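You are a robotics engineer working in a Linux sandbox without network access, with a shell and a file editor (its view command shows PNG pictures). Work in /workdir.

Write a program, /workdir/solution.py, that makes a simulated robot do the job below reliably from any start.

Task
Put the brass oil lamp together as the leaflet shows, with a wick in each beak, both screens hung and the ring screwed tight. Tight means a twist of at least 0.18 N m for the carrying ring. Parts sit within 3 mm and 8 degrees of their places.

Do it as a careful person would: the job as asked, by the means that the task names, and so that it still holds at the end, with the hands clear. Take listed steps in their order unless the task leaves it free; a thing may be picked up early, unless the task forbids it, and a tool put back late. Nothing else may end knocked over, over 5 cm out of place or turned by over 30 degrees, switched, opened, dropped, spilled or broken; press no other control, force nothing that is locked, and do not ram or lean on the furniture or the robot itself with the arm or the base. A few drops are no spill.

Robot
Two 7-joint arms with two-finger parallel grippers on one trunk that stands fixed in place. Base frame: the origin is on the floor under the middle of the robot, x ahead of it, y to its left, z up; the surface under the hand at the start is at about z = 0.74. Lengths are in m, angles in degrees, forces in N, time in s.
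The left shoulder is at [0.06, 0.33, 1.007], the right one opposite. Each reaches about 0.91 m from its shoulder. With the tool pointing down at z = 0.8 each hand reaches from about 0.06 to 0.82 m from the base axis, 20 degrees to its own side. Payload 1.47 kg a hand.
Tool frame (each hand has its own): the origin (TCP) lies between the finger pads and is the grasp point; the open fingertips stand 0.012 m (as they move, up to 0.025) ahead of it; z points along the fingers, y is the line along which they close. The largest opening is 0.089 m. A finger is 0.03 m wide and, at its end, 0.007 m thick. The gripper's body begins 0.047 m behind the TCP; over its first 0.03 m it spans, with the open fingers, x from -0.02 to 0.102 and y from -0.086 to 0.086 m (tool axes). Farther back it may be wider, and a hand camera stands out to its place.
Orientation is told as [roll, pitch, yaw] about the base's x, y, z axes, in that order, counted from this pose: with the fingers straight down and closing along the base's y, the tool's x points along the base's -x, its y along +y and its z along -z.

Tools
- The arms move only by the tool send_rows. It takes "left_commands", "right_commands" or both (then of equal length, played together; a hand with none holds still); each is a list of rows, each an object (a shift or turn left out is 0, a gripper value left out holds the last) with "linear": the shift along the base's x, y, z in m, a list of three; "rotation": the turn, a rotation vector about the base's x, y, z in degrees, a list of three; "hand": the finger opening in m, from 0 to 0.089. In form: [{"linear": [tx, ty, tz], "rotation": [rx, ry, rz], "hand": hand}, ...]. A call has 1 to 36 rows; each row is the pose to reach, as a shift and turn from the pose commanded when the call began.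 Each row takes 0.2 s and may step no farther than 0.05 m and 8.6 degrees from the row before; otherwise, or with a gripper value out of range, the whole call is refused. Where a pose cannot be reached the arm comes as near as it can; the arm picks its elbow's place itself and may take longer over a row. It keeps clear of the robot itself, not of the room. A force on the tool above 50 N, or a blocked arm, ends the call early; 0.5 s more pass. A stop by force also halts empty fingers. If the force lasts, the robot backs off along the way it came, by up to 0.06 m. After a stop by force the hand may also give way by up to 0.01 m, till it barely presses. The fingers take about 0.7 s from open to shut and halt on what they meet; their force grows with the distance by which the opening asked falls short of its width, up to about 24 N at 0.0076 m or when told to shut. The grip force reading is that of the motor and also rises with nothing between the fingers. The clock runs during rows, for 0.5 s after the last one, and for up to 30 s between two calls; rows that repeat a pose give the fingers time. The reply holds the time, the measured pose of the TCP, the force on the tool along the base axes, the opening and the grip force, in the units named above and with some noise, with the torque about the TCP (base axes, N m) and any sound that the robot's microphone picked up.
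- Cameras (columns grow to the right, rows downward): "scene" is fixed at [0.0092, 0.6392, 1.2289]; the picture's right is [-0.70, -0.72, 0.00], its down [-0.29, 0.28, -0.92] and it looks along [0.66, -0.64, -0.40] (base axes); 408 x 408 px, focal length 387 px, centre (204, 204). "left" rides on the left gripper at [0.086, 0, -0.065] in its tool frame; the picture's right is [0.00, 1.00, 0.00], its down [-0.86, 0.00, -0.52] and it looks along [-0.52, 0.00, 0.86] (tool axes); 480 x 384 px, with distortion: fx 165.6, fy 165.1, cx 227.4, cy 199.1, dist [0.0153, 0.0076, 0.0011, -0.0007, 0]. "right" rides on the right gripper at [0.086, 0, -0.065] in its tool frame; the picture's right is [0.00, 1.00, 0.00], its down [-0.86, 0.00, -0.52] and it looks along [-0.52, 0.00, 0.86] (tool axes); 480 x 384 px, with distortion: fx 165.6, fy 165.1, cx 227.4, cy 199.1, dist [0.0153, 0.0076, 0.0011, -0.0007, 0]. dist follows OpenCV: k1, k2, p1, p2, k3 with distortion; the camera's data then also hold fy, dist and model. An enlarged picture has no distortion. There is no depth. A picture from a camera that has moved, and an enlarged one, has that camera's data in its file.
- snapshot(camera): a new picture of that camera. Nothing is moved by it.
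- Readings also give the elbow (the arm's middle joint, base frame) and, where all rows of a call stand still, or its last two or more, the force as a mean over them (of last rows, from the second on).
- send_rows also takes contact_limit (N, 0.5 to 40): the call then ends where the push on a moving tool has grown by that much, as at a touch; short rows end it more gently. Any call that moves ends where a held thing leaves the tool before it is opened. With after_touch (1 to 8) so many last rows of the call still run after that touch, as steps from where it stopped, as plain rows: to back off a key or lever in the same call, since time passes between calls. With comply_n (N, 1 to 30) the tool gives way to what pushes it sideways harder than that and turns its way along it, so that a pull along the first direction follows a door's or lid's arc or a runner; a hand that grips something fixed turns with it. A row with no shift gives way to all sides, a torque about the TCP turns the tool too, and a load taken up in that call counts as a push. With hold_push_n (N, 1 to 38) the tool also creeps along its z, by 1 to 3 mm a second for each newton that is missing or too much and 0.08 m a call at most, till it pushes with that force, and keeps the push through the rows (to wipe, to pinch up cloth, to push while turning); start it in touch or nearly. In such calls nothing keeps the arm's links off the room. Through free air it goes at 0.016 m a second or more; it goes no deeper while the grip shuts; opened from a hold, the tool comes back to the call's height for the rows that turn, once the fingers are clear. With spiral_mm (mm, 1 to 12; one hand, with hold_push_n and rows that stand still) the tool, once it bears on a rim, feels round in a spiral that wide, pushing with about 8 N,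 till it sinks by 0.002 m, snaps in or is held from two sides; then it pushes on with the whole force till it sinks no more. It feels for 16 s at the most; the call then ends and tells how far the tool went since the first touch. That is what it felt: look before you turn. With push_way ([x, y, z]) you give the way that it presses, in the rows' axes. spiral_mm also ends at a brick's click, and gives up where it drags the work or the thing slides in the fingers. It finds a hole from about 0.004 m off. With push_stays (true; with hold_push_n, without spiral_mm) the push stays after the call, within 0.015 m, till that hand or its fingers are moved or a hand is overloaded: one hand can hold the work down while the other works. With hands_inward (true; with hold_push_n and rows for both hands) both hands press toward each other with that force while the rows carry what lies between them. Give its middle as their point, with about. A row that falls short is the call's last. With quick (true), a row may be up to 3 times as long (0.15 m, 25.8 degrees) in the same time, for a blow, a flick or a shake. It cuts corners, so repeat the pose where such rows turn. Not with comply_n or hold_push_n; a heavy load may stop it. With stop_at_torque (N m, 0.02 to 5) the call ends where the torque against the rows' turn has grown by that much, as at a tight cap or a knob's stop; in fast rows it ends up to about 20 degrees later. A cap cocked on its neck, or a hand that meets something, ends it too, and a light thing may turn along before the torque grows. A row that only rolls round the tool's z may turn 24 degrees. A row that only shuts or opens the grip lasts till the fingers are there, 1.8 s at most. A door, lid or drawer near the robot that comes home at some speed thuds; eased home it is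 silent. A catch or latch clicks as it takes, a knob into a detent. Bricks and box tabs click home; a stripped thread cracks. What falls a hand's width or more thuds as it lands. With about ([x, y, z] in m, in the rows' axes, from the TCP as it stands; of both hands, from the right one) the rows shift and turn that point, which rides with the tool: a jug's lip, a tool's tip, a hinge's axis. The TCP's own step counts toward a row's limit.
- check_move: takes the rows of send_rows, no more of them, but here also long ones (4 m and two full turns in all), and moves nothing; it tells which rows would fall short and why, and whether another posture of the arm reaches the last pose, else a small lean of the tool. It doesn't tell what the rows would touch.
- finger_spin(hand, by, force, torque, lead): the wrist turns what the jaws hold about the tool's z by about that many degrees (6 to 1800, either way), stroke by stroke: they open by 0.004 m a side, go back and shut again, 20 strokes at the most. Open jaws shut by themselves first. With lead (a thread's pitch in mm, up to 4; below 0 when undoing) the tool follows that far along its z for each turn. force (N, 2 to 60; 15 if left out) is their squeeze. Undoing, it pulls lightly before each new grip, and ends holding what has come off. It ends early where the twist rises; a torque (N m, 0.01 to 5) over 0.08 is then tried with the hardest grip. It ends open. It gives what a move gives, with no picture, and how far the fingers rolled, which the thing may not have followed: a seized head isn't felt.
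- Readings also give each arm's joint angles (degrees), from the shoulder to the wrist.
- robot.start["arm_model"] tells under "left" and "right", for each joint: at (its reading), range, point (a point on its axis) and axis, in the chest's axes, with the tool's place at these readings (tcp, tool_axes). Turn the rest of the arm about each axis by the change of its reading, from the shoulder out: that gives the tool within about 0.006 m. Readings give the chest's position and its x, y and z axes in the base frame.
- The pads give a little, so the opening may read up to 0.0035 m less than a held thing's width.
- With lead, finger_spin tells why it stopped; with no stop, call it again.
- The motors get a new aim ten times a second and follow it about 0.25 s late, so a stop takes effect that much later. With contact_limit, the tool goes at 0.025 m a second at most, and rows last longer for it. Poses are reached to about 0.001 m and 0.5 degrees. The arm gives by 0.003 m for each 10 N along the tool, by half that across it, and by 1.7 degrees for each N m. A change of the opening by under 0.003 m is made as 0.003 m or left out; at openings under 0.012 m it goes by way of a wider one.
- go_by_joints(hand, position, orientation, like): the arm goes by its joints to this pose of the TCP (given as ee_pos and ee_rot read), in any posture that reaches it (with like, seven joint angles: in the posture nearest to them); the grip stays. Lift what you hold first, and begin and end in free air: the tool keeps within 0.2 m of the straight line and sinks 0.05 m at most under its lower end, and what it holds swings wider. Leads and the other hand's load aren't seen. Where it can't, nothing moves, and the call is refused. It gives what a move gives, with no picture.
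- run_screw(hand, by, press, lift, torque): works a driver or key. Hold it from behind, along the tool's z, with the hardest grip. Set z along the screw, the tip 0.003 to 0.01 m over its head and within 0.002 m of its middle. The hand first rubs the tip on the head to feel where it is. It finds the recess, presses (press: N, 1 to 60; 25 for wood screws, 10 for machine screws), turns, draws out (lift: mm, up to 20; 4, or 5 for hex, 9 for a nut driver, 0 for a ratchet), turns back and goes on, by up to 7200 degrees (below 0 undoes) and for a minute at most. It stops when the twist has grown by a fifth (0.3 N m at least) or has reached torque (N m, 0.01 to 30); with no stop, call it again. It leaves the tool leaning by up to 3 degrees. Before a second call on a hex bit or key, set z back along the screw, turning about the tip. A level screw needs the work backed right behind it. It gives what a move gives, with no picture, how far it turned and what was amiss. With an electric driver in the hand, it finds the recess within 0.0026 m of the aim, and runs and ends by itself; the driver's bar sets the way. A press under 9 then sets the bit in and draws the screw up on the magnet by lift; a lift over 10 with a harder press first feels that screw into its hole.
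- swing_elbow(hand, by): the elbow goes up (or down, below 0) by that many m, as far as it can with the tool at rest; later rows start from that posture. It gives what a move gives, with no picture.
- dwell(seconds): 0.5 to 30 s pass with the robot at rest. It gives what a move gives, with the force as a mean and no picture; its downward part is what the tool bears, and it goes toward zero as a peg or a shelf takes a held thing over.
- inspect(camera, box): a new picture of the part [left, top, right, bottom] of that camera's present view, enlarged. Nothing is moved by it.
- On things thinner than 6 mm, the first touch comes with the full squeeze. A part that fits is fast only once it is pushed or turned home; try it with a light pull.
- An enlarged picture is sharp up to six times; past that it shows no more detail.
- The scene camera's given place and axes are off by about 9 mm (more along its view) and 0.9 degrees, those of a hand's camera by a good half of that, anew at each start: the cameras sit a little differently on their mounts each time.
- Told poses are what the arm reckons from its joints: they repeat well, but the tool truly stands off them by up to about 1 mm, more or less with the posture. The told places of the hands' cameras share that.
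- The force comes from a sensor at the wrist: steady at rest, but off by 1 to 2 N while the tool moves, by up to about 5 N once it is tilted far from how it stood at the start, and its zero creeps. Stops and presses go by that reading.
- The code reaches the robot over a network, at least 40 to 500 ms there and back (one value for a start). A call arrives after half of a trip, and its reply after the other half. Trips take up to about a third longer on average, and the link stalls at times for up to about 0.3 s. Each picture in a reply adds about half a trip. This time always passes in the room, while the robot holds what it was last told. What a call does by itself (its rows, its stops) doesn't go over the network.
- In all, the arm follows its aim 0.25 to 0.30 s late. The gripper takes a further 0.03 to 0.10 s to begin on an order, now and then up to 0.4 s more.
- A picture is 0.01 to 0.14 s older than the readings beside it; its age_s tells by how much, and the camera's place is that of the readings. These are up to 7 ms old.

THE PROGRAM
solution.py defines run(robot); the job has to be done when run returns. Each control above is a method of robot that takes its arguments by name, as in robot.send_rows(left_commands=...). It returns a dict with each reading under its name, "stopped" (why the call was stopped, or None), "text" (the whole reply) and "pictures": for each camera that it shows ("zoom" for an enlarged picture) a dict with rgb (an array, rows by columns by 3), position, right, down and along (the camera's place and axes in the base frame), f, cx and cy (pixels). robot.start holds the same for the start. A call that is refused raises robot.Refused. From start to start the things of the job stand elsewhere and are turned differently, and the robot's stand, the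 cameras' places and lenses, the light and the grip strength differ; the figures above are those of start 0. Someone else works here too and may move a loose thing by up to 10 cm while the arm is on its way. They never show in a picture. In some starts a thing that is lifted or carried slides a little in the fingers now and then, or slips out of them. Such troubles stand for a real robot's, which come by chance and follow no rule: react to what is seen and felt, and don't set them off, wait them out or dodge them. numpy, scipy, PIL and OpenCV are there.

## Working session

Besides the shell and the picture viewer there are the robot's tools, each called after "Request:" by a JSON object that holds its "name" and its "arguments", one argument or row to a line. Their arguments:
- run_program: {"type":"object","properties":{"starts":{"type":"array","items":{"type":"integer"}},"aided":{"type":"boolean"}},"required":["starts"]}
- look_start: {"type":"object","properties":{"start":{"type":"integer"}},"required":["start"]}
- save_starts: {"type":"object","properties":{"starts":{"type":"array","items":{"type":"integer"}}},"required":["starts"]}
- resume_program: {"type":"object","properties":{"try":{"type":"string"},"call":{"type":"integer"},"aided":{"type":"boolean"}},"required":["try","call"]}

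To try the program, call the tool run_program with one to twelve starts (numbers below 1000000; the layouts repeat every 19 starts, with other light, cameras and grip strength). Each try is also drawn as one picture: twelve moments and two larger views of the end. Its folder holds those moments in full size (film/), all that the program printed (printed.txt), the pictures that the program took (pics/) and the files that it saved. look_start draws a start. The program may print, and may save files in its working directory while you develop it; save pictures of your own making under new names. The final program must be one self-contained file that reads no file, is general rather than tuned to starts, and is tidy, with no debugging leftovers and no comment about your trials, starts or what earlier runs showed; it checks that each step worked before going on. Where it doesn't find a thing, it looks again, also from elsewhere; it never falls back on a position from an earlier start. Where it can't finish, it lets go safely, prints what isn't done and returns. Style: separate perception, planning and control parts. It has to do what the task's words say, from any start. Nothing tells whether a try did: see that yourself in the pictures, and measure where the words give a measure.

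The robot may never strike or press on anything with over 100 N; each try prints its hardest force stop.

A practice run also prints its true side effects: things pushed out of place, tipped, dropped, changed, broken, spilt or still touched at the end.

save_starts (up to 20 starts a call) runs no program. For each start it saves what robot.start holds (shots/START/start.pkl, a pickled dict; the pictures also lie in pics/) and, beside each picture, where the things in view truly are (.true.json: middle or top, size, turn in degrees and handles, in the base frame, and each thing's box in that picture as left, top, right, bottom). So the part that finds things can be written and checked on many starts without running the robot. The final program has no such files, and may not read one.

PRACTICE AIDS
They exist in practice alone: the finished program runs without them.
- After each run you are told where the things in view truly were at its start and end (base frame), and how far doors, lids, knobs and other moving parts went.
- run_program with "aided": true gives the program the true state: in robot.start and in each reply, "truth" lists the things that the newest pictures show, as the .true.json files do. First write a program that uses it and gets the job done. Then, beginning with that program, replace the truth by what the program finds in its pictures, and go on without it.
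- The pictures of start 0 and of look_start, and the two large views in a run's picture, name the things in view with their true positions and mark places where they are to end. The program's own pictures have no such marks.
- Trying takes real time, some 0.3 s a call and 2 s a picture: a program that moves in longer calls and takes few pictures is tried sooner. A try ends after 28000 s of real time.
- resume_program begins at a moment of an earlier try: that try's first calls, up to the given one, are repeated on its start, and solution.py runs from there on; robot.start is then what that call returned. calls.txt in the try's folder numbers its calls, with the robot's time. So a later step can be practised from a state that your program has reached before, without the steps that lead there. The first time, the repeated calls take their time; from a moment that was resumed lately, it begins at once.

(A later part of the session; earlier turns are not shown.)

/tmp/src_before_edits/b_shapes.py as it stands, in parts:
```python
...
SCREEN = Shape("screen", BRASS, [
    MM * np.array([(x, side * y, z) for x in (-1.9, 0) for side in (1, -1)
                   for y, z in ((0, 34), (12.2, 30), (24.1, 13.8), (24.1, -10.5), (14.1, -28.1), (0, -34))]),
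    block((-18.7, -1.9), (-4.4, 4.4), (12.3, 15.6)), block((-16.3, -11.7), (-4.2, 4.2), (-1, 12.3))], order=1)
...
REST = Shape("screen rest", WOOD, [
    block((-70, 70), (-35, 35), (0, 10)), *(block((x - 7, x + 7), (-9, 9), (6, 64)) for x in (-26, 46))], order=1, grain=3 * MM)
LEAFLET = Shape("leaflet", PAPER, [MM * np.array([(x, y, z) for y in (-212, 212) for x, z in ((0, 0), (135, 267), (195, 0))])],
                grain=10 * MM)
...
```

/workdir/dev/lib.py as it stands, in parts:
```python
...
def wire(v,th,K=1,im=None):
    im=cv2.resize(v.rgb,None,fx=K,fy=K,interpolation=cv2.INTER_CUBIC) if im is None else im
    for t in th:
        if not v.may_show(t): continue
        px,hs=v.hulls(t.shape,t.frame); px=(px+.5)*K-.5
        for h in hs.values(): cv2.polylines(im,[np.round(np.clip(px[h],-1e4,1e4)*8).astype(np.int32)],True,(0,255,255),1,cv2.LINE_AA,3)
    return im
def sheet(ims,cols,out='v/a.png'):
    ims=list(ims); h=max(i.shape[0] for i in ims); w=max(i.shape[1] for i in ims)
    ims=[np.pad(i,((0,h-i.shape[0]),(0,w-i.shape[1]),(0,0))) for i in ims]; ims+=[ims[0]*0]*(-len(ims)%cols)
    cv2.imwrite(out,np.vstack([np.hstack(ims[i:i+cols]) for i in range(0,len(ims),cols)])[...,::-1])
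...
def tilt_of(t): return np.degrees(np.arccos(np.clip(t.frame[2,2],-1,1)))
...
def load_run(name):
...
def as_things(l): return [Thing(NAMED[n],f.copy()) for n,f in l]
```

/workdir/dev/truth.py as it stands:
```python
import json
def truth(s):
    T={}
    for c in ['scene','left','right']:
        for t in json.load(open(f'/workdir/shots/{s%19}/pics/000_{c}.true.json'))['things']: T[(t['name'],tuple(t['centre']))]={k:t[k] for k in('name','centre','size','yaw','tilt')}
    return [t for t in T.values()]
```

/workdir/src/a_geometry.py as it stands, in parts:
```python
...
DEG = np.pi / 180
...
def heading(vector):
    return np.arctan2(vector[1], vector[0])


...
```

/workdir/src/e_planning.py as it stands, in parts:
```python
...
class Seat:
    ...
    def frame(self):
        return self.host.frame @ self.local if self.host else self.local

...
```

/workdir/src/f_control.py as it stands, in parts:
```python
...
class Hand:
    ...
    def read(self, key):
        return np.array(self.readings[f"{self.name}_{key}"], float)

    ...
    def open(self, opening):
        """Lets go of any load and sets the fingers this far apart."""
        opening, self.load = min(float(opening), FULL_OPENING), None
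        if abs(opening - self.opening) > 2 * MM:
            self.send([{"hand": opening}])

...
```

```bash
cd /workdir; grep -n "MISHAP\|STOCK\|^PICK\|CONFIRM screen\|REST\|rivals\|NUDGE\|PLAN_CLEAR" runs/030_start42/log.txt | head -40 | cut -c1-200; cat src/c_vision_find.py
```

```text
36:STOCK missing []
38:PICK <right grip [0] cost 0.0 at [427.1  17.2 779.2] z[-0. -0. -1.]> 
58:PICK <right grip [0] cost 0.0 at [598.4 -40.2 930.6] z[ 0.  0. -1.]> 
76:PICK <left grip [1] cost 0.1 at [633.6 325.8 790.4] z[-0.3 -0.5 -0.8]> 
109:PICK <left grip [0] cost 0.2 at [532.3 136.3 778.7] z[-0.2  0.6 -0.8]> 
141:PICK <left grip [0] cost 0.1 at [702.4 315.6 771.2] z[ 0.   0.6 -0.8]> 
174:PICK <left grip [0] cost 0.0 at [477.1 368.9 783.9] z[-0. -0. -1.]> 
205:PICK <right grip [0] cost 0.0 at [ 562.5 -255.4  779.2] z[ 0. -0. -1.]> 
236:PICK <right grip [0] cost 0.0 at [402.1 168.1 779.2] z[-0. -0. -1.]> 
265:PICK <right grip [0] cost 0.0 at [ 570.6 -314.4  779.2] z[-0. -0. -1.]> 
294:PLAN_CLEARING 
295:PICK <right grip [4] cost 0.2 at [ 513.  -175.5  769.2] z[-0.   0.3 -1. ]> 
300:CONFIRM screen True d[-0.3 -1.1 -0. ] r[-0.  -0.  -0.3]
303:CONFIRM screen True d[-0.  0. -0.] r[-0.  -0.   0.2]
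323:REST#43 screen n4 [ 521.8 -311.4  746.3] t67 m0.94 [([0.521, -0.311, 0.746], 67)]
324:   rivals [(False, np.float64(0.94), 67), (True, np.float64(0.94), 67)]
326:PICK <right grip [6] cost 0.5 at [ 524.5 -215.   766.8] z[ 0.  0. -1.]> 
357:PICK <left grip [2] cost 0.4 at [759.9 154.5 785.4] z[ 0.4  0.2 -0.9]> 
391:PICK <right grip [0] cost 0.0 at [ 502.  -499.4  768.8] z[ 0. -0. -1.]> 
397:CONFIRM screen arm True d[-0.4  0.5  0. ] r[ 0.  -0.  -0.1]
400:CONFIRM screen arm True d[-0.4  0.   0. ] r[ 0. -0.  0.]
424:PICK <right grip [4] cost 0.0 at [ 524.4 -311.7  769.2] z[-0.3  0.  -1. ]> 
429:CONFIRM screen True d[ 0.7 -0.3 -0. ] r[-0.  -0.  -0.7]
432:CONFIRM screen True d[-0.1 -0.3 -0. ] r[-0.  -0.  -0.4]
455:PICK <right grip [65] cost 2.7 at [ 806.  -558.6  794.4] z[ 0.8  0.2 -0.6]> 
460:CONFIRM screen True d[-0.6 -1.  -0. ] r[0.  0.  8.1]
463:CONFIRM screen False d[0. 0. 0.] r[0. 0. 0.]
465:MISHAP in pick the screen is not where it was
466:MISHAP in mount_next the screen is not where it was
467:TAKE_STOCK 
500:REST#68 screen n1 [ 818.  -531.1  802.7] t162 m0.64 []
501:   rivals [(False, np.float64(0.64), 162), (True, np.float64(0.64), 162)]
502:STOCK missing [] screen[ 818.  -531.1  802.7]t162
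504:PICK <right grip [79] cost 1.3 at [ 798.1 -549.9  834.7] z[ 0.6  0.2 -0.7]> 
508:CONFIRM screen False d[0. 0. 0.] r[0. 0. 0.]
510:MISHAP in pick the screen is not where it was
511:MISHAP in mount_next the screen is not where it was
512:TAKE_STOCK 
544:REST#72 screen n1 [ 816.9 -529.7  803.6] t162 m0.54 []
545:   rivals [(False, np.float64(0.54), 162), (True, np.float64(0.54), 162)]


# ======================================================================================
# Perception: finding the table and the things on it
# ======================================================================================

TABLE_TOP = 0.74


@dataclass
class Table:
    """The table's edges. Walls stand at its back and at its right."""
    front: float
    back: float
    right: float
    left: float
    top: float = TABLE_TOP

    def holds(self, points, margin=0.0):
        x, y = points[..., 0], points[..., 1]
        return (x > self.front + margin) & (x < self.back - margin) & (y > self.right + margin) & (y < self.left - margin)


def level_grid(xs, ys, height=TABLE_TOP):
    return np.stack(np.broadcast_arrays(xs[:, None], ys, height), axis=-1)


def sample(view, image, points):
    """An image's values where points show, and which points are in the view."""
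    pixels, depths = view.project(points.reshape(-1, 3))
    pixels = pixels.reshape(-1, points.shape[-2], 2)
    shown = view.holds(pixels) & (depths.reshape(pixels.shape[:2]) > 0)
    return lookup(image, pixels).reshape(points.shape[:-1] + image.shape[2:]), shown.reshape(points.shape[:-1])


def vote(views, colour, points):
    """How much points look like a material, as the mean over the views that show them."""
    samples = [sample(view, view.colours[colour][0], points) for view in views]
    return sum(values * shown for values, shown in samples) / np.maximum(sum(shown for _, shown in samples), 1)


def learn_table_colour(view):
    """Takes the commonest colour on the table under the camera as that camera's white."""
    eye = view.frame[:3, 3]
    colours, shown = sample(view, view.rgb, level_grid(np.linspace(0.42, 0.62, 40), eye[1] + np.linspace(-0.22, 0.22, 80)))
    colours = colours[shown] + 1.0
    view.camera.table_colour = np.median(colours / colours[:, 1:2], axis=0) * np.median(colours[:, 1])


def find_table(views):
    """The table's edges, where its colour ends in the wide views."""
    xs, ys = np.arange(0.05, 1.3, 0.004), np.arange(-1.0, 0.9, 0.004)
    samples = [sample(view, view.colours[BOARD][0], level_grid(xs, ys)) for view in views]
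    board = cv2.morphologyEx(np.max([values * shown for values, shown in samples], axis=0), cv2.MORPH_CLOSE, np.ones((7, 7)))

    def ends(places, profile, inside):
        off = places[profile < 0.5]
        return off[off < inside].max(initial=places[0]), off[off > inside].min(initial=places[-1])

    front, back = ends(xs, np.percentile(board[:, (ys > -0.15) & (ys < 0.4)], 70, axis=1), 0.55)
    right, left = ends(ys, np.percentile(board[(xs > front + 0.02) & (xs < front + 0.42)], 80, axis=0), 0.0)
    return Table(front, back, right, left)


def find_leaflet(views, table):
    """The leaflet: paper along a leaning face, with bare table before it and beside it."""
    along = np.linspace(-0.2, 0.2, 15)
    face = np.array([(0.5 * z, y, z) for y in along for z in (0.006, 0.015, 0.05)]
                    + [(0.5 * z, y, z) for y in (-0.205, 0.205) for z in np.linspace(0.01, 0.12, 8)])
    bare = np.array([(x, y, 0) for y in along for x in (-0.005, -0.014)]
                    + [(x, y, 0) for y in (-0.22, 0.22) for x in np.linspace(-0.01, 0.03, 6)])
    best = pose((table.back - 0.28, table.right + 0.4, table.top))
    for spans, counts in (((0.14, 0.24, 0.4), (15, 15, 15)), ((0.025, 0.05, 0.07), (9, 5, 9)),
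                          ((0.006, 0.18, 0.015), (5, 45, 5)), ((0.005, 0.012, 0.012), (7, 7, 7))):
        steps = itertools.product(*(np.linspace(-span, span, count) for span, count in zip(spans, counts)))
        trials = best @ np.array([pose((x, y, 0)) @ spin(Z, yaw) for x, y, yaw in steps])
        scores = sum(vote(views, colour, points @ np.swapaxes(trials[:, :3, :3], 1, 2) + trials[:, None, :3, 3]).mean(axis=1)
                     for colour, points in ((PAPER, face), (BOARD, bare)))
        best = trials[np.argmax(scores)]
    return Thing(LEAFLET, best)


@dataclass
class Patch:
    """A patch of one colour that no known thing explains, in a window of a view."""
    view: View
    corner: np.ndarray
    mask: np.ndarray
    visible: np.ndarray
    centre: np.ndarray
    place: np.ndarray
    area: float


def behind_leaflet(place, scene):
    local = [carry(inverse(thing.frame), place) for thing in scene if thing.shape is LEAFLET]
    return any(x > 0 and abs(y) < 0.215 for x, y, _ in local)


def find_patches(view, colour, scene, table):
    """The unexplained patches of a colour on the table; their areas are in square metres."""
    known = [thing for thing in scene if thing.shape.colour != WOOD or colour == WOOD]
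    margin = 2 * int(1.5 + view.f * MM / (view.frame[2, 3] - table.top)) + 1
    visible = cv2.dilate(view.cover(known), np.ones((margin, margin))) == 0
    steps = np.meshgrid(np.arange(0, view.size[0], 4), np.arange(0, view.size[1], 4))
    over = table.holds(view.meet(np.dstack(steps).reshape(-1, 2), table.top), 0.01 if colour == WOOD else -0.03)
    visible &= over.reshape(steps[0].shape).repeat(4, 0).repeat(4, 1)[:view.size[1], :view.size[0]]
    mask = ((view.colours[colour][0] > 0.5) & visible).astype(np.uint8)
    _, labels, stats, centres = cv2.connectedComponentsWithStats(cv2.morphologyEx(mask, cv2.MORPH_OPEN, np.ones((2, 2))))
    patches = []
    for label, ((left, top, width, height, count), centre) in enumerate(zip(stats, centres)):
        place = view.meet(centre, table.top + 0.012)[0]
        area = count * (view.project(place)[1] / view.f) ** 2
        if label and count > 25 and area > 70 * MM * MM and not behind_leaflet(place, scene):
            pad = max(width, height) // 2 + 6
            corner = np.maximum((left - pad, top - pad), 0)
            window = np.s_[corner[1]:top + height + pad, corner[0]:left + width + pad]
            patches.append(Patch(view, corner, labels[window] == label, visible[window], centre, place, area))
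    return patches


@cache
def resting_poses(shape, fallen):
    """The poses in which a shape may lie on a level top, with its middle over the origin."""
    rests = shape.rests
    if fallen and shape is not PLATE:
        turns = np.arange(0, 360 / shape.order, 45) if shape.order else [0]
        rests = [(tilt, turn) for tilt in range(20, 181, 20) for turn in turns]
    frames = []
    for tilt, turn in rests:
        span = 360 if tilt % 180 else 360 / shape.order if shape.order else 1
        for yaw in np.arange(0, span, 15 if tilt else 7.5):
            frame = spin(Z, yaw * DEG) @ spin(Y, tilt * DEG) @ spin(Z, turn * DEG)
            frames.append(pose(-np.r_[carry(frame, shape.middle)[:2], carry(frame, shape.vertices)[:, 2].min()]) @ frame)
    return frames


def match_patch(patch, shape, frames, table):
    """Puts the shape behind the patch in each of the poses: (overlap, pose) for those that are near it."""
    view, matches, area = patch.view, [], patch.mask.sum()
    for frame in frames:
        height = table.top + carry(frame, shape.core.mean(axis=0) * (1, 1, 0.6))[2]
        aim = view.meet(patch.centre, height)[0]
        frame = pose((*aim[:2], table.top)) @ frame
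        for last in (False, True):
            mask = np.zeros(patch.mask.shape, np.uint8)
            pixels, hulls = view.hulls(shape, frame)
            paint(mask, pixels - patch.corner, {i: hull for i, hull in hulls.items() if i < len(shape.pieces)})
            moments = cv2.moments(mask & patch.visible, True)
            if not 0.55 < moments["m00"] / area < 2.0:
                break
            if last:
                shared = np.count_nonzero(mask & patch.mask)
                matches.append((shared / (moments["m00"] + area - shared), frame))
            else:
                centre = np.array([moments["m10"], moments["m01"]]) / moments["m00"] + patch.corner
                frame = pose(aim - view.meet(centre, height)[0]) @ frame
    return [match for match in matches if match[0] > 0.45]


def fill(views, shape, frames):
    """How much of a shape's inside has its colour in the views, for each pose."""
    points = shape.core @ np.swapaxes(frames[:, :3, :3], 1, 2) + frames[:, None, :3, 3]
    return vote(views, shape.colour, points).mean(axis=1)


def guesses(shape, views, scene, table, fallen=False):
    """Poses of a shape that would explain patches in the views, the likeliest first, and their scores."""
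    frames, matches, overlaps = resting_poses(shape, fallen), [], []
    outlines = [ConvexHull(carry(frame, shape.vertices)[:, axes]).volume
                for frame in frames[::len(frames) // 8 + 1] for axes in ((0, 1), (1, 2))]
    for view in views:
        for patch in find_patches(view, shape.colour, scene, table):
            if not 0.3 * min(outlines) < patch.area < 2.2 * max(outlines):
                continue
            for overlap, frame in match_patch(patch, shape, frames, table):
                ray = view.frame[:3, 3] - frame[:3, 3]
                lifts = (0, 0.01) if frame[2, 2] < 0.99 else (0,)
                matches += [pose(ray * lift / ray[2]) @ frame for lift in lifts]
                overlaps += [overlap] * len(lifts)
    if not matches:
        return np.empty((0, 4, 4)), np.empty(0)
    matches = np.array(matches)
    scores = np.array(overlaps) * fill(views, shape, matches) ** 2
    order = np.argsort(-scores)
    return matches[order], scores[order]


def lying(shape, frame):
    """A thing on the table; an upright one is kept upright and on it."""
    return Thing(shape, frame, UPRIGHT if frame[2, 2] > 0.9999 else np.array([0.01] * 3 + [0.4] * 3))


def over_table(thing):
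    """How high a thing's lowest point is over the table."""
    return carry(thing.frame, thing.shape.vertices)[:, 2].min() - TABLE_TOP


def merit(thing, views):
    """How well a fitted thing agrees with the views, up to 1. One that would be sunk in the table or afloat has none."""
    resting = -6 * MM < over_table(thing) < 35 * MM
    return resting * thing.support * fill(views, thing.shape, thing.frame[None])[0] * min(thing.seen / 30, 1)


def find_shape(shape, count, views, scene, table, fallen=False):
    """Up to `count` things of a shape that the scene doesn't hold yet, the best matches first."""
    outline = PLATE if shape is SCREEN else shape
    frames, matches = guesses(outline, views, scene, table, fallen)[0], []
    for _ in range(count + 5):
        if len(frames) == 0 or sum(score > 0.65 for score, _ in matches) >= count:
            break
        middles = frames[:, :3, :3] @ outline.middle + frames[:, :3, 3]
        near = norm((middles - middles[0])[:, :2]) < 0.012
        rivals, trials = frames[near], []
        while len(rivals) and len(trials) < (12 if fallen else 4):
            trials.append(lying(outline, rivals[0]))
            apart = turn_between(rivals[0], rivals) if outline.order else rivals[:, :3, 2] - rivals[0, :3, 2]
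            rivals = rivals[norm(apart) > 30 * DEG]
        shown = [view for view in views if view.may_show(trials[0])]
        for trial in trials:
            fit([trial], shown, scene + [match for _, match in matches if norm(match.middle - trial.middle) > outline.radius],
                (7, 5, 4, 3, 2, 1.5, 1))
        best = max(trials, key=lambda trial: merit(trial, shown))
        if merit(best, shown) > 0.4:
            matches.append((merit(best, shown), best))
            near |= norm((middles - best.middle)[:, :2]) < 0.6 * outline.radius
        frames = frames[~near]
    found = []
    for _, best in sorted(matches, key=lambda match: -match[0]):
        if len(found) < count and not any(overlap(best, other) for other in scene + found):
            found.append(hooked(best, [view for view in views if view.may_show(best)], scene + found) if shape is SCREEN else best)
    return found


def find_rest(shape, views, scene, table):
    """The thing of this shape that near views show, or None. It counts as fallen only if that fits clearly better."""
    usual, fallen = (next(iter(find_shape(shape, 1, views, scene, table, fallen)), None) for fallen in (False, True))
    if not (usual and fallen):
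        return usual or fallen
    eased = replace(usual, give=np.r_[FREE[:3], usual.give[3:]])
    fit([eased], views, scene, (2, 1.5, 1, 1))
    alike = eased.frame[:3, 2] @ fallen.frame[:3, 2]
    alike = abs(alike) if shape in (BEAD, DISH) else alike
    return fallen if merit(fallen, views) > merit(eased, views) + (0.15 if alike > 0.93 else 0.05) else usual


def overlap(thing, other):
    """Whether two things would share much of their room."""
    if norm(thing.middle - other.middle) > thing.shape.radius + other.shape.radius or other.shape.colour != thing.shape.colour:
        return False
    return np.mean(cKDTree(other.cloud[:, :3]).query(thing.cloud[:, :3])[0] < 3 * MM) > 0.4


def rosette_match(view, frame):
    """How well the face of a screen in this pose shows the engraved rosette (a correlation, up to 1)."""
    y, z = np.meshgrid(*[np.arange(-18, 18.1, 0.5)] * 2)
    radius = np.hypot(y, z)
    petals = norm(np.dstack([y, z])[:, :, None] - circle(9.2, 8))
    engraved = (radius < 3) | (abs(radius - 15.5) < 0.5) | (abs(petals - 2.9) < 0.4).any(axis=2)
    colours, shown = sample(view, view.rgb, carry(frame, MM * np.dstack([0 * y, y, z - 2.5])))
    if shown.mean() < 0.95:
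        return 0.0
    fine = [cv2.GaussianBlur(image, (0, 0), 1.2) - cv2.GaussianBlur(image, (0, 0), 7)
            for image in (np.log(colours.sum(axis=2) + 30.0).astype(np.float32), -engraved.astype(np.float32))]
    return cv2.matchTemplate(fine[0], fine[1][2:-2, 2:-2], cv2.TM_CCOEFF_NORMED).max()


def hook_match(view, frame):
    """How much detail a view shows along the edges of the hook of a screen in this pose."""
    edges = np.vstack([np.linspace(a, b, 6)[1:] for piece in SCREEN.pieces[1:] for a, b in itertools.combinations(piece, 2)
                       if np.count_nonzero(a - b) == 1 and min(a[0], b[0]) < -3 * MM])
    values, shown = sample(view, view.detail, carry(frame, edges))
    return np.mean((values - np.median(sample(view, view.detail, carry(frame, PLATE.core))[0])) * shown)


def hooked(plate, views, scene):
    """The screen with this plate, turned so that its rosette and its hook lie where the views show them."""
    trials = [lying(SCREEN, plate.frame @ twist(np.r_[0, 0, 0, np.pi * axis], PLATE.middle)) for axis in (0 * X, X, Y, Z)]
    scores = []
    for trial in trials:
        fit([trial], views, scene, (2, 1.5, 1))
        facing = [unit(view.frame[:3, 3] - trial.middle) @ trial.frame[:3, 0] for view in views]
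        rosette = max([rosette_match(view, trial.frame) for view, f in zip(views, facing) if f > 0.3], default=0)
        hook = sorted(hook_match(view, trial.frame) for view, f in zip(views, facing) if f < -0.2)[-3:]
        sunk = over_table(trial) < -4 * MM
        scores.append(trial.support + 2 * ramp(rosette, 0.4, 0.9) + 3 * sum(hook) / max(len(hook), 1) - sunk)
    return trials[np.argmax(scores)]


def calibrate(views, scene, table):
    """Finds how the cameras truly sit on the hands, from the large things that several views show."""
    things = []
    for shape in (FOOT, DISH, FONT, STAND, REST, COVER, ARM):
        frames, scores = guesses(shape, views, scene + things, table)
        if len(frames) and scores[0] > 0.25:
            things.append(lying(shape, frames[0]))
    cameras = list(dict.fromkeys(view.camera for view in views))
    fit(things, views, scene + things, (20, 16, 12, 9, 6, 4, 3, 2, 1.5), cameras)


def find_things(wanted, views, scene, table):
    """As many of the wanted shapes as the views show, beside the things of the scene."""
    found = []
    for fallen in (False, False, True):
        for shape in STOCK:
            count = wanted.count(shape) - sum(thing.shape is shape for thing in found)
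            if count and not (fallen and (shape.colour == WOOD or shape in (FOOT, SCREEN))):
                found += find_shape(shape, count, views, scene + found, table, fallen)
    return found
```

```bash
cd /workdir; cat src/c_vision.py; cat src/c_vision_track.py
```

```text
# ======================================================================================
# Perception: pictures, outlines and pose fitting
# ======================================================================================

FREE = np.array([1, 1, 1, 3, 3, 3.0])
UPRIGHT = np.array([1, 1, 0.05 * MM, 0.03 * DEG, 0.03 * DEG, 3])
MOUNT_PLAY = np.array([6 * MM, 6 * MM, 10 * MM] + [0.8 * DEG] * 3)
ARM_PLAY = np.array([1.5 * MM] * 3 + [0.15 * DEG] * 3)


@dataclass(eq=False)
class Thing:
    """A shape at a pose. `give` says how far a fit may take it: three shifts and three turns, along `axes`.

    It is not `certain` while it is being handled; `rest` is then the pose in which it lay.
    """
    shape: Shape
    frame: np.ndarray
    give: np.ndarray = field(default_factory=FREE.copy)
    axes: np.ndarray = field(default_factory=lambda: np.eye(3))
    support: float = 0.0
    seen: int = 0
    certain: bool = True
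    rest: np.ndarray = None

    @property
    def middle(self):
        return carry(self.frame, self.shape.middle)

    @property
    def cloud(self):
        return np.c_[carry(self.frame, self.shape.cloud[:, :3]), self.shape.cloud[:, 3]]


@dataclass(eq=False)
class Camera:
    """A hand's camera: where the robot says it rides, what fits add to that, and the table's colour in it."""
    told: np.ndarray
    lens: tuple
    size: np.ndarray
    correction: np.ndarray = field(default_factory=pose)
    play: np.ndarray = field(default_factory=MOUNT_PLAY.copy)
    table_colour: np.ndarray = None

    @classmethod
    def of(cls, picture, tool):
        return cls(inverse(tool) @ picture_pose(picture), (picture["f"], picture["cx"], picture["cy"]),
                   np.array(picture["rgb"].shape[1::-1]))

    def window(self, tool, points):
        """The part of the camera's field, of the same format, that shows the points from this tool pose."""
        local = carry(inverse(tool @ self.told @ self.correction), points)
        pixels = np.clip(self.lens[0] * local[:, :2] / np.maximum(local[:, 2:], 0.01) + self.lens[1:], 0, self.size)
        low, high = pixels.min(axis=0), pixels.max(axis=0)
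        size = self.size / 96 * np.clip(np.ceil(96 * np.max((high - low) / self.size)), 16, 96)
        corner = np.clip((low + high - size) // 2, 0, self.size - size)
        return np.r_[corner, corner + size]


def picture_pose(picture):
    axes = np.array([picture["right"], picture["down"], picture["along"]], float).T
    return pose(picture["position"], Rotation.from_matrix(axes).as_matrix())


def ramp(values, low, high):
    return np.clip((values - low) / (high - low), 0, 1)


class View:
    """Enlarged pictures from one place of a hand's camera, joined. `blinds` are the hands, as boxes."""

    def __init__(self, pictures, camera, blinds):
        self.camera, self.blinds = camera, blinds
        self.told, self.f = picture_pose(pictures[0]), pictures[0]["f"]
        centres = np.array([(picture["cx"], picture["cy"]) for picture in pictures]) - 0.5
        self.centre = centres.max(axis=0)
        self.size = (self.centre - centres.min(axis=0) + pictures[0]["rgb"].shape[1::-1]).astype(int)
        self.rgb = np.zeros((*self.size[::-1], 3), np.uint8)
        for picture, centre in zip(pictures, centres):
            shift = np.c_[np.eye(2), self.centre - centre]
            cv2.warpAffine(picture["rgb"], shift, self.size.tolist(), self.rgb, borderMode=cv2.BORDER_TRANSPARENT)

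    @property
    def frame(self):
        return self.told @ self.camera.correction

    def loosen(self):
        """Gives the view a camera of its own, which a fit may shift by what the two arms disagree."""
        self.told, self.camera = self.frame, replace(self.camera, correction=np.eye(4), play=ARM_PLAY)
        return self.camera

    def project(self, points):
        """Pixels and depths of points."""
        local = carry(inverse(self.frame), points)
        return self.f * local[..., :2] / np.maximum(local[..., 2:], 1e-3) + self.centre, local[..., 2]

    def meet(self, pixels, heights):
        """Where the rays through pixels reach these heights."""
        frame = self.frame
        rays = np.c_[(np.atleast_2d(pixels) - self.centre) / self.f, np.ones(len(np.atleast_2d(pixels)))] @ frame[:3, :3].T
        return frame[:3, 3] + rays * ((heights - frame[2, 3]) / np.minimum(rays[:, 2], -1e-3))[:, None]

    def holds(self, pixels, margin=0):
        return np.all((pixels >= margin) & (pixels <= self.size - 1 - margin), axis=-1)

    @cached_property
    def colours(self):
        """For each material: how much each pixel looks like it (0 to 1), and a channel that steps at its edges."""
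        rgb = cv2.GaussianBlur(self.rgb.astype(np.float32), (0, 0), 0.7)
        red, green, blue = cv2.split(rgb / self.camera.table_colour.astype(np.float32))
        yellow, ruddy = (green - blue) / (green + 0.12), (red - green) / (green + 0.12)
        glint = np.maximum(ramp(rgb[..., 0], 240, 252) * ramp(rgb[..., 1], 228, 248), ramp(green, 1.38, 1.52))
        wood = ramp(ruddy - 0.55 * yellow, 0.05, 0.13) * ramp(yellow, -0.08, -0.02)
        brass = np.maximum(ramp(yellow, 0.14, 0.34) * (1 - wood), glint)
        paper = ramp(-yellow, 0.03, 0.09) * ramp(yellow, -0.3, -0.22) * ramp(green, 0.3, 0.45)
        board = ramp(-abs(yellow - 0.02), -0.11, -0.06) * ramp(-abs(ruddy), -0.08, -0.04) * ramp(green, 0.3, 0.45)
        return {BRASS: (brass, np.maximum(green - blue + 0.35 * (green - red), 0.45 * glint)), WOOD: (wood, wood),
                PAPER: (paper, paper), BOARD: (board, board)}

    @cached_property
    def detail(self):
        """How sharply the colour changes at each pixel."""
        logs = np.log(cv2.GaussianBlur(self.rgb.astype(np.float32), (0, 0), 0.8) + 20)
        return np.minimum(cv2.morphologyEx(logs, cv2.MORPH_GRADIENT, np.ones((3, 3))).mean(axis=2), 0.25)

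    def hulls(self, shape, frame):
        """The pixels of a shape's vertices, and for each piece in view the vertices on its outline."""
        pixels, depths = self.project(carry(frame, shape.vertices))
        low, high = np.minimum.reduceat(pixels, shape.ends[:-1]), np.maximum.reduceat(pixels, shape.ends[:-1])
        shown = np.all((high > 0) & (low < self.size), axis=1) & (np.minimum.reduceat(depths, shape.ends[:-1]) > 0.02)
        flat = pixels.astype(np.float32)
        return pixels, {i: shape.ends[i] + cv2.convexHull(flat[shape.ends[i]:shape.ends[i + 1]], returnPoints=False)[:, 0]
                        for i in np.flatnonzero(shown)}

    def may_show(self, thing):
        pixel, depth = self.project(thing.middle)
        reach = thing.shape.radius
        return depth > -reach and (depth < 2 * reach or self.holds(pixel, -2 * self.f * reach / depth))

    def cover(self, things):
        """The mask of the pixels that the things cover."""
        mask = np.zeros(self.size[::-1], np.uint8)
        for thing in things:
            if self.may_show(thing):
                paint(mask, *self.hulls(thing.shape, thing.frame))
        return mask

    def hidden(self, points, things=()):
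        """Which points a hand or one of the wooden things hides."""
        poses, halves = merged([self.blinds] + [(thing.frame @ thing.shape.boxes[0], thing.shape.boxes[1] - MM) for thing in things])
        eye = self.frame[:3, 3]
        origins = np.einsum("bi,bij->bj", eye - poses[:, :3, 3], poses[:, :3, :3])
        rates = 1 / (np.einsum("ni,bij->nbj", points - eye, poses[:, :3, :3]) + 1e-12)
        near, far = (-halves - origins) * rates, (halves - origins) * rates
        enter, leave = np.minimum(near, far).max(axis=2), np.maximum(near, far).min(axis=2)
        return np.any((enter < leave) & (enter < 1) & (enter > 0), axis=1)


def paint(mask, pixels, hulls):
    for hull in hulls.values():
        cv2.fillConvexPoly(mask, np.round(np.clip(pixels[hull], -2e4, 2e4) * 8).astype(np.int32), 1, shift=3)


def lookup(image, pixels, interpolation=cv2.INTER_LINEAR):
    pixels = np.asarray(pixels, np.float32)
    grid = pixels.reshape(len(pixels), -1, 2)
    found = cv2.remap(image, grid, None, interpolation, borderMode=cv2.BORDER_REPLICATE)
    return found.reshape(pixels.shape[:-1] + image.shape[2:])


@dataclass
class Edges:
    """Points of an outline: where they are, their pixels and outward directions, and what the picture says."""
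    points: np.ndarray
    pixels: np.ndarray
    normals: np.ndarray
    between: np.ndarray
    offsets: np.ndarray = None
    weights: np.ndarray = None


def trace(thing, view, clutter, wooden, spacing=4.0):
    """The points of a thing's outline that should show against another colour, or None."""
    if not view.may_show(thing):
        return None
    pixels, hulls = view.hulls(thing.shape, thing.frame)
    own = [hull for i, hull in hulls.items() if i < len(thing.shape.pieces)]
    if not own:
        return None
    a, b = np.concatenate(own), np.concatenate([np.roll(hull, -1) for hull in own])
    lengths = norm(pixels[b] - pixels[a])
    run = np.cumsum(lengths)
    stations = np.arange(spacing / 2, run[-1], spacing)
    k = np.searchsorted(run, stations)
    a, b, share = a[k], b[k], (1 - (run[k] - stations) / lengths[k])[:, None]
    vertices = carry(thing.frame, thing.shape.vertices)
    points = vertices[a] * (1 - share) + vertices[b] * share
    spots, normals = view.project(points)[0], unit(pixels[b] - pixels[a])[:, ::-1] * (1, -1)
    keep = np.flatnonzero(view.holds(spots, 5))
    if len(keep) == 0:
        return None
    mask = clutter.copy()
    paint(mask, pixels, hulls)
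    probes = spots[keep, None] + normals[keep, None] * np.array([2.0, 4.0])[:, None]
    keep = keep[~lookup(mask, probes, cv2.INTER_NEAREST).any(axis=1)]
    if len(keep):
        keep = keep[~view.hidden(points[keep], wooden)]
    if len(keep) < 4:
        return None
    return Edges(points[keep], spots[keep], normals[keep], np.c_[a, b, share][keep])


def seek(edges, view, colour, reach):
    """Finds, along each outline point's normal, where the colour ends. `reach` is in pixels."""
    likeness, channel = view.colours[colour]
    steps = np.arange(-np.ceil(reach) - 3, np.ceil(reach) + 4)
    across = edges.normals[:, ::-1] * (1, -1)
    line = edges.pixels[:, None] + edges.normals[:, None] * steps[:, None]
    likeness = sum(lookup(likeness, line + side * across[:, None]) for side in (-0.7, 0.7)) / 2
    channel = sum(lookup(channel, line + side * across[:, None]) for side in (-0.7, 0.7)) / 2
    contrast = (likeness[:, 1:-5] + likeness[:, 2:-4] - likeness[:, 4:-2] - likeness[:, 5:-1]) / 2
    best = np.argmax(contrast * (1 - 0.5 * (steps[3:-3] / (reach + 1)) ** 2), axis=1)
    rows = np.arange(len(best))
    window = best[:, None] + np.arange(6)
    slopes = np.maximum(-np.diff(channel, axis=1), 0)[rows[:, None], window] ** 2 + 1e-9
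    edges.offsets = (slopes * (steps[window] + 0.5)).sum(axis=1) / slopes.sum(axis=1)
    edges.weights = ramp(contrast[rows, best], 0.15, 0.5)
    return edges


def leverage(edges, view):
    """Pixels along the normal that each outline point moves for each metre along x, y and z."""
    frame = view.frame
    local = carry(inverse(frame), edges.points)
    rates = np.c_[edges.normals, -np.sum(edges.normals * local[:, :2], axis=1) / local[:, 2]]
    return (view.f * rates / local[:, 2:]) @ frame[:3, :3].T


def surroundings(thing, view, scene):
    """The mask of what is not to be mistaken for the thing in a view, and the wooden things that may hide it."""
    others = [other for other in scene if other is not thing and other.shape.colour != PAPER]
    near = [other for other in others if other.shape.colour == BRASS or thing.shape.colour != BRASS]
    return cv2.dilate(view.cover(near), np.ones((3, 3))), [other for other in others if other.shape.colour == WOOD]


def fit(things, views, scene, reaches=(6, 4, 2, 1.5, 1), cameras=()):
    """Moves the things (and the given cameras) until their outlines meet the edges in the views.

    `reaches` are the search widths in mm, one for each round. Afterwards each thing's `support` is
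    the share of its outline that lies on an edge, and `seen` the number of points that count.
    """
    size = 6 * (len(things) + len(cameras))
    pairs = [(i, view, surroundings(thing, view, scene)) for i, thing in enumerate(things)
             for view in views if view.may_show(thing)]
    anchors = [thing.frame for thing in things]
    springs = [np.kron(np.eye(2), thing.axes) / thing.give for thing in things] + [np.diag(1 / c.play) for c in cameras]
    stiffness = block_diag(*[spring @ spring.T for spring in springs])
    damping = np.diag(np.tile([1 / (5 * MM)] * 3 + [1 / (6 * DEG)] * 3, size // 6) ** 2)
    for reach in (*reaches, None):
        blocks, hits = [], np.zeros((len(things), 2))
        for i, view, around_it in pairs:
            edges = trace(things[i], view, *around_it)
            if edges is None:
                continue
            per_mm = view.f * MM / np.median(view.project(edges.points)[1])
            width = max((reach or 1) * per_mm, 2.5)
            seek(edges, view, things[i].shape.colour, width)
            hits[i] += np.sum(edges.weights * (abs(edges.offsets) < max(1.5, 0.7 * per_mm))), len(edges.weights)
            rates = leverage(edges, view)
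            columns, rows = list(range(6 * i, 6 * i + 6)), [rates, np.cross(edges.points - things[i].middle, rates)]
            if view.camera in cameras:
                first = 6 * (len(things) + cameras.index(view.camera))
                turn, eye = view.frame[:3, :3], view.frame[:3, 3]
                columns += range(first, first + 6)
                rows += [-rates @ turn, -np.cross(edges.points - eye, rates) @ turn]
            blocks.append((columns, np.hstack(rows), edges, width, max(0.8, 0.25 * per_mm)))
        if reach is None:
            break
        pulls = [np.r_[carry(a, t.shape.middle) - t.middle, turn_between(t.frame, a)] for t, a in zip(things, anchors)]
        pulls += [-np.r_[c.correction[:3, 3], turn_between(np.eye(4), c.correction)] for c in cameras]
        step = np.zeros(size)
        for narrowing in (0.7, 0.45, 0.3):
            normal, right = stiffness + damping, stiffness @ np.concatenate(pulls)
            for columns, rows, edges, width, noise in blocks:
                misses = (edges.offsets - rows @ step[columns]) / max(narrowing * width, noise)
                weighted = rows * (edges.weights / (1 + misses ** 2) ** 2 / (2 * noise) ** 2)[:, None]
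                normal[np.ix_(columns, columns)] += weighted.T @ rows
                right[columns] += weighted.T @ edges.offsets
            step = np.linalg.solve(normal, right)
        step = step.reshape(-1, 6)
        for thing, move in zip(things, step):
            thing.frame = twist(move, thing.middle) @ thing.frame
        for camera, move in zip(cameras, step[len(things):]):
            camera.correction = camera.correction @ twist(move)
    for thing, (good, count) in zip(things, hits):
        thing.support, thing.seen = good / max(count, 1), int(count)



# ======================================================================================
# Perception: keeping track of known things
# ======================================================================================

ON_TABLE = np.array([4 * MM, 4 * MM, 0.05 * MM, 0.03 * DEG, 0.03 * DEG, 8 * DEG])
ON_ROD = np.array([0.1 * MM, 0.1 * MM, 0.05 * MM, 0.03 * DEG, 0.03 * DEG, 8 * DEG])
IN_SEAT = np.array([0.7 * MM, 0.7 * MM, 1.5 * MM, 2 * DEG, 2 * DEG, 4 * DEG])
IN_HAND = np.array([1.5 * MM, 0.7 * MM, 1.5 * MM, 0.15 * DEG, 0.4 * DEG, 0.15 * DEG])
ARM_TIP, SCREEN_HANG = 3 * DEG, twist(np.r_[0, 0, 0, 0, 4.5 * DEG, 0], (-8.7 * MM, 0, 12.3 * MM))
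SLID = np.array([2 * MM, 0.7 * MM, 2 * MM, DEG, 6 * DEG, DEG])


def settle(thing):
    """Sets a thing that all but touches the table onto it, and gives a round one its standard roll and way up."""
    if thing.shape is BEAD and thing.frame[2, 2] < 0:
        thing.frame = thing.frame @ twist(np.r_[0, 0, 0, np.pi * X], BEAD.middle)
    if not thing.shape.order and thing.frame[2, 2] < 0.99:
        thing.frame = thing.frame @ spin(Z, heading(thing.frame[2, :2]))
    if abs(over_table(thing)) < 3 * MM:
        thing.frame = raised(thing.frame, -over_table(thing))
    return thing


def visible_fill(thing, views, scene):
    """How much of a thing's inside has its colour, where no hand and nothing wooden hides it."""
    points, values = carry(thing.frame, thing.shape.core), []
    for view in views:
        likeness, shown = sample(view, view.colours[thing.shape.colour][0], points)
        values += list(likeness[shown & ~view.hidden(points, [other for other in scene if other.shape.colour == WOOD])])
    return np.mean(values) if len(values) > 5 else 1.0


def confirm(part, views, scene):
    """Refines the place of a thing on the table. Returns False if the views show that it isn't there."""
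    trial = Thing(part.shape, part.frame, ON_TABLE)
    others = [thing for thing in scene if thing is not part]
    fit([trial], views, others, (5, 3, 2, 1.5, 1))
    if visible_fill(trial, views, others) < 0.55 or (trial.seen > 20 and trial.support < 0.4):
        return False
    if trial.seen > 20:
        part.frame = trial.frame
    return True


def as_one(members):
    """Parts of the lamp as one thing that stands on the table and turns about the rod."""
    base = pose((*members[0].frame[:2, 3], TABLE_TOP))
    shape = joined("lamp", [(part.shape, inverse(base) @ part.frame) for part in members])
    shape.middle = shape.middle * Z
    return Thing(shape, base, ON_TABLE if shape.order else np.r_[ON_TABLE[:5], 0.01 * DEG])


def shift_members(members, body):
    """Lets parts of the lamp follow the thing that was made of them and has been fitted."""
    base = pose((*members[0].frame[:2, 3], TABLE_TOP))
    motion = pose((*body.frame[:2, 3], TABLE_TOP)) @ spin(Z, heading(body.frame[:2, 0])) @ inverse(base)
    for part in members:
        part.frame = motion @ part.frame


def levelled(arm):
    """The screen arm's pose without its tip."""
    return pose(arm.middle) @ spin(Z, heading(arm.frame[:2, 0])) @ pose(-ARM.middle)


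def balance_arm(lamp):
    """Lets the screens hang in their sockets' play, and the arm tip on the rod if it carries only one."""
    screens = [part for part in lamp if part.shape is SCREEN]
    for arm in (part for part in lamp if part.shape is ARM):
        behind = any((screen.middle - arm.middle) @ arm.frame[:3, 0] < 0 for screen in screens[:1])
        arm.frame = levelled(arm) @ spin(Z, np.pi * behind) @ twist(np.r_[0, 0, 0, 0, ARM_TIP * (len(screens) == 1), 0], ARM.middle)
        for screen, turn in zip(screens, symmetries(ARM)):
            screen.frame = arm.frame @ turn @ SCREEN_SOCKET @ SCREEN_HANG


def locate_turning(lamp, views, scene):
    """Refines how the font and the screen arm, with what they carry, are turned on the rod."""
    for host, guest in ((FONT, WICK), (ARM, SCREEN)):
        if members := [part for part in lamp if part.shape in (host, guest)]:
            rigid = [part for part in members if part.shape is not SCREEN]
            body = replace(as_one(rigid), give=ON_ROD)
            fit([body], views, [thing for thing in scene if thing not in rigid], (3, 3, 3, 3, 2, 1, 1))
            shift_members(members, body)


def locate_lamp(lamp, views, scene, held=()):
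    """Refines the poses of the lamp, of its font and arm, and of any held thing. Returns whether the lamp is there.

    They are found in the reckoning of the arm that took the first view.
    """
    cameras = [view.loosen() for view in views[1:]]
    rigid = [part for part in lamp if part.shape not in (SCREEN, RING)]
    body = as_one(rigid)
    others = [thing for thing in scene if thing not in rigid]
    fit([body, *held], views, others + [body, *held], (6, 4, 3, 2, 1.5, 1, 1), cameras)
    if body.seen > 40 and body.support < 0.35:
        return False
    shift_members(lamp, body)
    locate_turning(lamp, views, scene + list(held))
    return True


def locate_load(load, tool, views, scene):
    """A held part, ready to be fitted: where it is meant to be, or where it has slid to in the fingers."""
    others, closing = [thing for thing in scene if thing is not load], tool[:3, 1]
    best = held = Thing(load.shape, load.frame, IN_HAND, tool[:3, :3])
    fit([held], views, others, (4, 3, 2, 1.5, 1))
    slides = itertools.product((2 * MM, 7 * MM, 12 * MM), (0, -12 * DEG, 12 * DEG)) if held.support < 0.8 else ()
    for drop, turn in slides:
        slide = twist(np.r_[drop * (closing * closing[2] - Z), turn * closing], tool[:3, 3])
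        trial = Thing(load.shape, slide @ load.frame, SLID, tool[:3, :3])
        fit([trial], views, others, (4, 3, 2, 1.5, 1))
        trial.support -= 0.1 + 8 * norm(trial.middle - load.middle) + 0.2 * norm(turn_between(load.frame, trial.frame))
        if trial.seen > max(80 if held.support > 0.4 else 50, 0.6 * held.seen) and trial.support > max(best.support, 0.5):
            best = trial
    return replace(best, frame=load.frame if best is held else best.frame, give=IN_HAND)


def own_fill(part, views, scene):
    """The area that a part alone would fill in the views, with no other brass behind it, and the share of brass there."""
    area = brass = 0.0
    for view in (view for view in views if view.may_show(part)):
        depth, (pixels, hulls) = view.project(part.middle)[1], view.hulls(part.shape, part.frame)
        inside, clutter = np.zeros(view.size[::-1], np.uint8), surroundings(part, view, scene)[0]
        for i, hull in hulls.items():
            paint(inside if i < len(part.shape.pieces) else clutter, pixels, {i: hull})
        rim = np.ones([2 * int(0.8 * MM * view.f / max(depth, 0.05)) + 1] * 2)
        spots = 2 * np.argwhere((cv2.erode(inside, rim) > cv2.dilate(clutter, rim))[::2, ::2])[:, ::-1]
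        if len(spots):
            spots = spots[~view.hidden(carry(view.frame, depth * np.c_[(spots - view.centre) / view.f, np.ones(len(spots))]))]
            area += len(spots) * (2 * depth / view.f) ** 2
            brass += view.colours[BRASS][0][spots[:, 1], spots[:, 0]].sum() * (2 * depth / view.f) ** 2
    return area, brass / max(area, 1e-12)


def seen_in_seat(part, views, scene):
    """Whether a part is where it should sit on the lamp, or None if the views can't tell."""
    trial = Thing(part.shape, part.frame, IN_SEAT)
    fit([trial], views, [thing for thing in scene if thing is not part], (3, 2.5, 2, 1.5, 1))
    near = norm(trial.middle - part.middle) < 4 * MM and norm(np.cross(trial.frame[:3, 2], part.frame[:3, 2])) < 12 * DEG
    if trial.seen >= 12 and not (near and trial.support > 0.35):
        return False
    area, share = own_fill(part, views, scene)
    return bool(share > 0.3) if area > 20 * MM * MM else None
```

```bash
cd /workdir; cat dev/wlog.py; cat dev/lib.py | head -70; ls runs/030_start42/pics | head -30
```

```text
# world_at(run, n): the planner's world at a logged view
__name__='x'
exec(open('/workdir/dev/tplan.py').read())
def world_at(run,n):
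    d=pickle.load(open(f'runs/{run}/log.pkl','rb')); s=int(run.split('start')[1])%19; st=pickle.load(open(f'shots/{s}/start.pkl','rb'))
    n=max(k for k in d['views'] if k<=n)
    w=World(Table(**d['table']),[H(st,x) for x in('left','right')],as_things(d['views'][n]['things']))
    foot=w.loose(FOOT)[0]; w.site=foot.frame[:3,3].copy()
    w.lamp=[foot]+sorted([t for t in w.things if t is not foot and t.shape.colour==BRASS and t.middle[2]>.79 and norm((t.middle-foot.middle)[:2])<.1],key=lambda t:ORDER.index(t.shape))
    for h in w.hands: h.camera=None; h.q=h.home=plan_home(w,h)
    return w
import pickle,re,time,sys,glob,os
os.chdir('/workdir')
for f in sorted(glob.glob('src/*.py')): exec(compile(open(f).read(),f,'exec'))
np.set_printoptions(precision=2,suppress=True,linewidth=200)
exec(open('dev/truth.py').read())
def survey(s):
    L=pickle.load(open(f'runs/01{3+(s>9)}_start{s}/log.pkl','rb')); cams={e['hand']:Camera.of(e['pic'],e['tool']) for e in L[:2]}
    B=hand_boxes(.089); bl=lambda e:(e['tool']@B[0][:-2],B[1][:-2]+MM)
    W=[View([e['pic']],cams[e['hand']],bl(e)) for e in L[:2]]
    for v in W: learn_table_colour(v)
    return W,[View([a['pic'],b['pic']],cams[a['hand']],bl(a)) for a,b in zip(L[2::2],L[3::2])],cams
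def overlay(v,things,scene=None,reach=3,flip=True,scale=1):
    im=cv2.resize(v.rgb,None,fx=scale,fy=scale,interpolation=cv2.INTER_CUBIC)
    for t in things:
        e=trace(t,v,*surroundings(t,v,scene or things),spacing=3)
        if e is None: continue
        seek(e,v,t.shape.colour,reach)
        for p,o,w in zip(e.pixels,e.offsets,e.weights):
            q=np.round((p+.5)*scale-.5).astype(int); im[q[1]:q[1]+scale,q[0]:q[0]+scale]=(0,255,0) if w>.5 and abs(o)<1.5 else (255,0,255)
    return im[::-1,::-1] if flip else im
def wire(v,th,K=1,im=None):
    im=cv2.resize(v.rgb,None,fx=K,fy=K,interpolation=cv2.INTER_CUBIC) if im is None else im
    for t in th:
        if not v.may_show(t): continue
        px,hs=v.hulls(t.shape,t.frame); px=(px+.5)*K-.5
        for h in hs.values(): cv2.polylines(im,[np.round(np.clip(px[h],-1e4,1e4)*8).astype(np.int32)],True,(0,255,255),1,cv2.LINE_AA,3)
    return im
def sheet(ims,cols,out='v/a.png'):
    ims=list(ims); h=max(i.shape[0] for i in ims); w=max(i.shape[1] for i in ims)
    ims=[np.pad(i,((0,h-i.shape[0]),(0,w-i.shape[1]),(0,0))) for i in ims]; ims+=[ims[0]*0]*(-len(ims)%cols)
    cv2.imwrite(out,np.vstack([np.hstack(ims[i:i+cols]) for i in range(0,len(ims),cols)])[...,::-1])
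def crop(v,P,half,size=240,th=()):
    px,d=v.project(np.array(P)); r=half*v.f/d; k=size/2/r
    import copy; u=copy.copy(v); u.f=v.f*k; u.centre=(v.centre-px)*k+size/2; u.size=np.array([size,size])
    u.rgb=cv2.warpAffine(v.rgb,np.array([[k,0,size/2-k*px[0]],[0,k,size/2-k*px[1]]]),(size,size),flags=cv2.INTER_CUBIC)
    return wire(u,th)[::-1,::-1]
KIND={'lamp foot':FOOT,'lamp baluster':BALUSTER,'drip dish':DISH,'brass bead':BEAD,'oil font':FONT,'wick holder':WICK,'domed cover':COVER,'screen arm':ARM,'wick stand':STAND,'screen rest':REST,'carrying ring':RING,'lamp screen':SCREEN}
def tilt_of(t): return np.degrees(np.arccos(np.clip(t.frame[2,2],-1,1)))
NAMED={s.name:s for s in (*STOCK,LEAFLET)}
def saved(s):
    W,V,cams=survey(s); d=pickle.load(open(f'dev/scene{s}.pkl','rb'))
    for h,c in cams.items(): c.correction=d['corr'][h]
    return V,[Thing(NAMED[n],f) for n,f in d['things']],Table(**d['table'])
NAMED[UNSEEN.name]=UNSEEN
def load_run(name):
    import copy
    d=pickle.load(open(f'runs/{name}/log.pkl','rb')); cams={}
    def view(n,shared=False):
        e=d['views'][n]; v=View.__new__(View); v.rgb=cv2.imdecode(e['rgb'],1); v.told,v.f,v.centre,v.size,v.blinds=(e[k] for k in('told','f','centre','size','blinds'))
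        c=Camera(**copy.deepcopy(e['camera'])); last=[x for x in d['views'].values() if x['hand']==e['hand']][-1]['camera']
        if c.table_colour is None: c.table_colour=last['table_colour']
        v.camera=cams.setdefault(e['hand'],Camera(**copy.deepcopy(last))) if shared else c; v.hand=e['hand']; v.truth=e['truth']; v.n=n; v.tool=e['tool']; return v
    return d,view,cams
def as_things(l): return [Thing(NAMED[n],f.copy()) for n,f in l]
000_left.json
000_left.png
000_right.json
000_right.png
000_scene.json
000_scene.png
004_zoom.json
004_zoom.png
007_zoom.json
007_zoom.png
011_zoom.json
011_zoom.png
012_zoom.json
012_zoom.png
014_zoom.json
014_zoom.png
015_zoom.json
015_zoom.png
018_zoom.json
018_zoom.png
019_zoom.json
019_zoom.png
022_zoom.json
022_zoom.png
023_zoom.json
023_zoom.png
029_zoom.json
029_zoom.png
030_zoom.json
030_zoom.png
```

```bash
cd /workdir; export OMP_NUM_THREADS=1 OPENBLAS_NUM_THREADS=1; cat > /tmp/a.py <<'EOF'
exec(open('/workdir/dev/lib.py').read())
d,view,cams=load_run('030_start42')
ns=sorted(d['views']); print(ns[:14]); print(d['table'])
th=as_things(d['views'][ns[11]]['things'])
for t in th:
    if t.shape in (SCREEN,LEAFLET,REST): print(t.shape.name,t.middle,t.frame[:3,3],tilt_of(t),heading(t.frame[:2,0])/DEG)
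V=[view(n,True) for n in ns[2:10]]
ims=[wire(v,[t for t in th if t.shape in (SCREEN,LEAFLET,REST)])[::-1,::-1] for v in V if v.hand=='right']
sheet(ims,2)
EOF
python3 /tmp/a.py
```

```text
[4, 6, 10, 13, 16, 19, 25, 28, 31, 34, 38, 40, 48, 51]
{'front': np.float64(0.34200000000000025), 'back': np.float64(1.054000000000001), 'right': np.float64(-0.6719999999999997), 'left': np.float64(0.5560000000000014), 'top': 0.74}
screen rest [ 0.64 -0.25  0.77] [ 0.64 -0.25  0.74] 0.000737378749862096 83.2003974484766
screen [ 0.51 -0.17  0.75] [ 0.51 -0.17  0.76] 67.46764126653984 92.88084073347358
screen [ 0.83 -0.56  0.78] [ 0.83 -0.56  0.78] 104.66826947263672 13.020347893637068
leaflet [ 0.86 -0.31  0.87] [ 0.77 -0.33  0.74] 0.0 11.598302795719666
```

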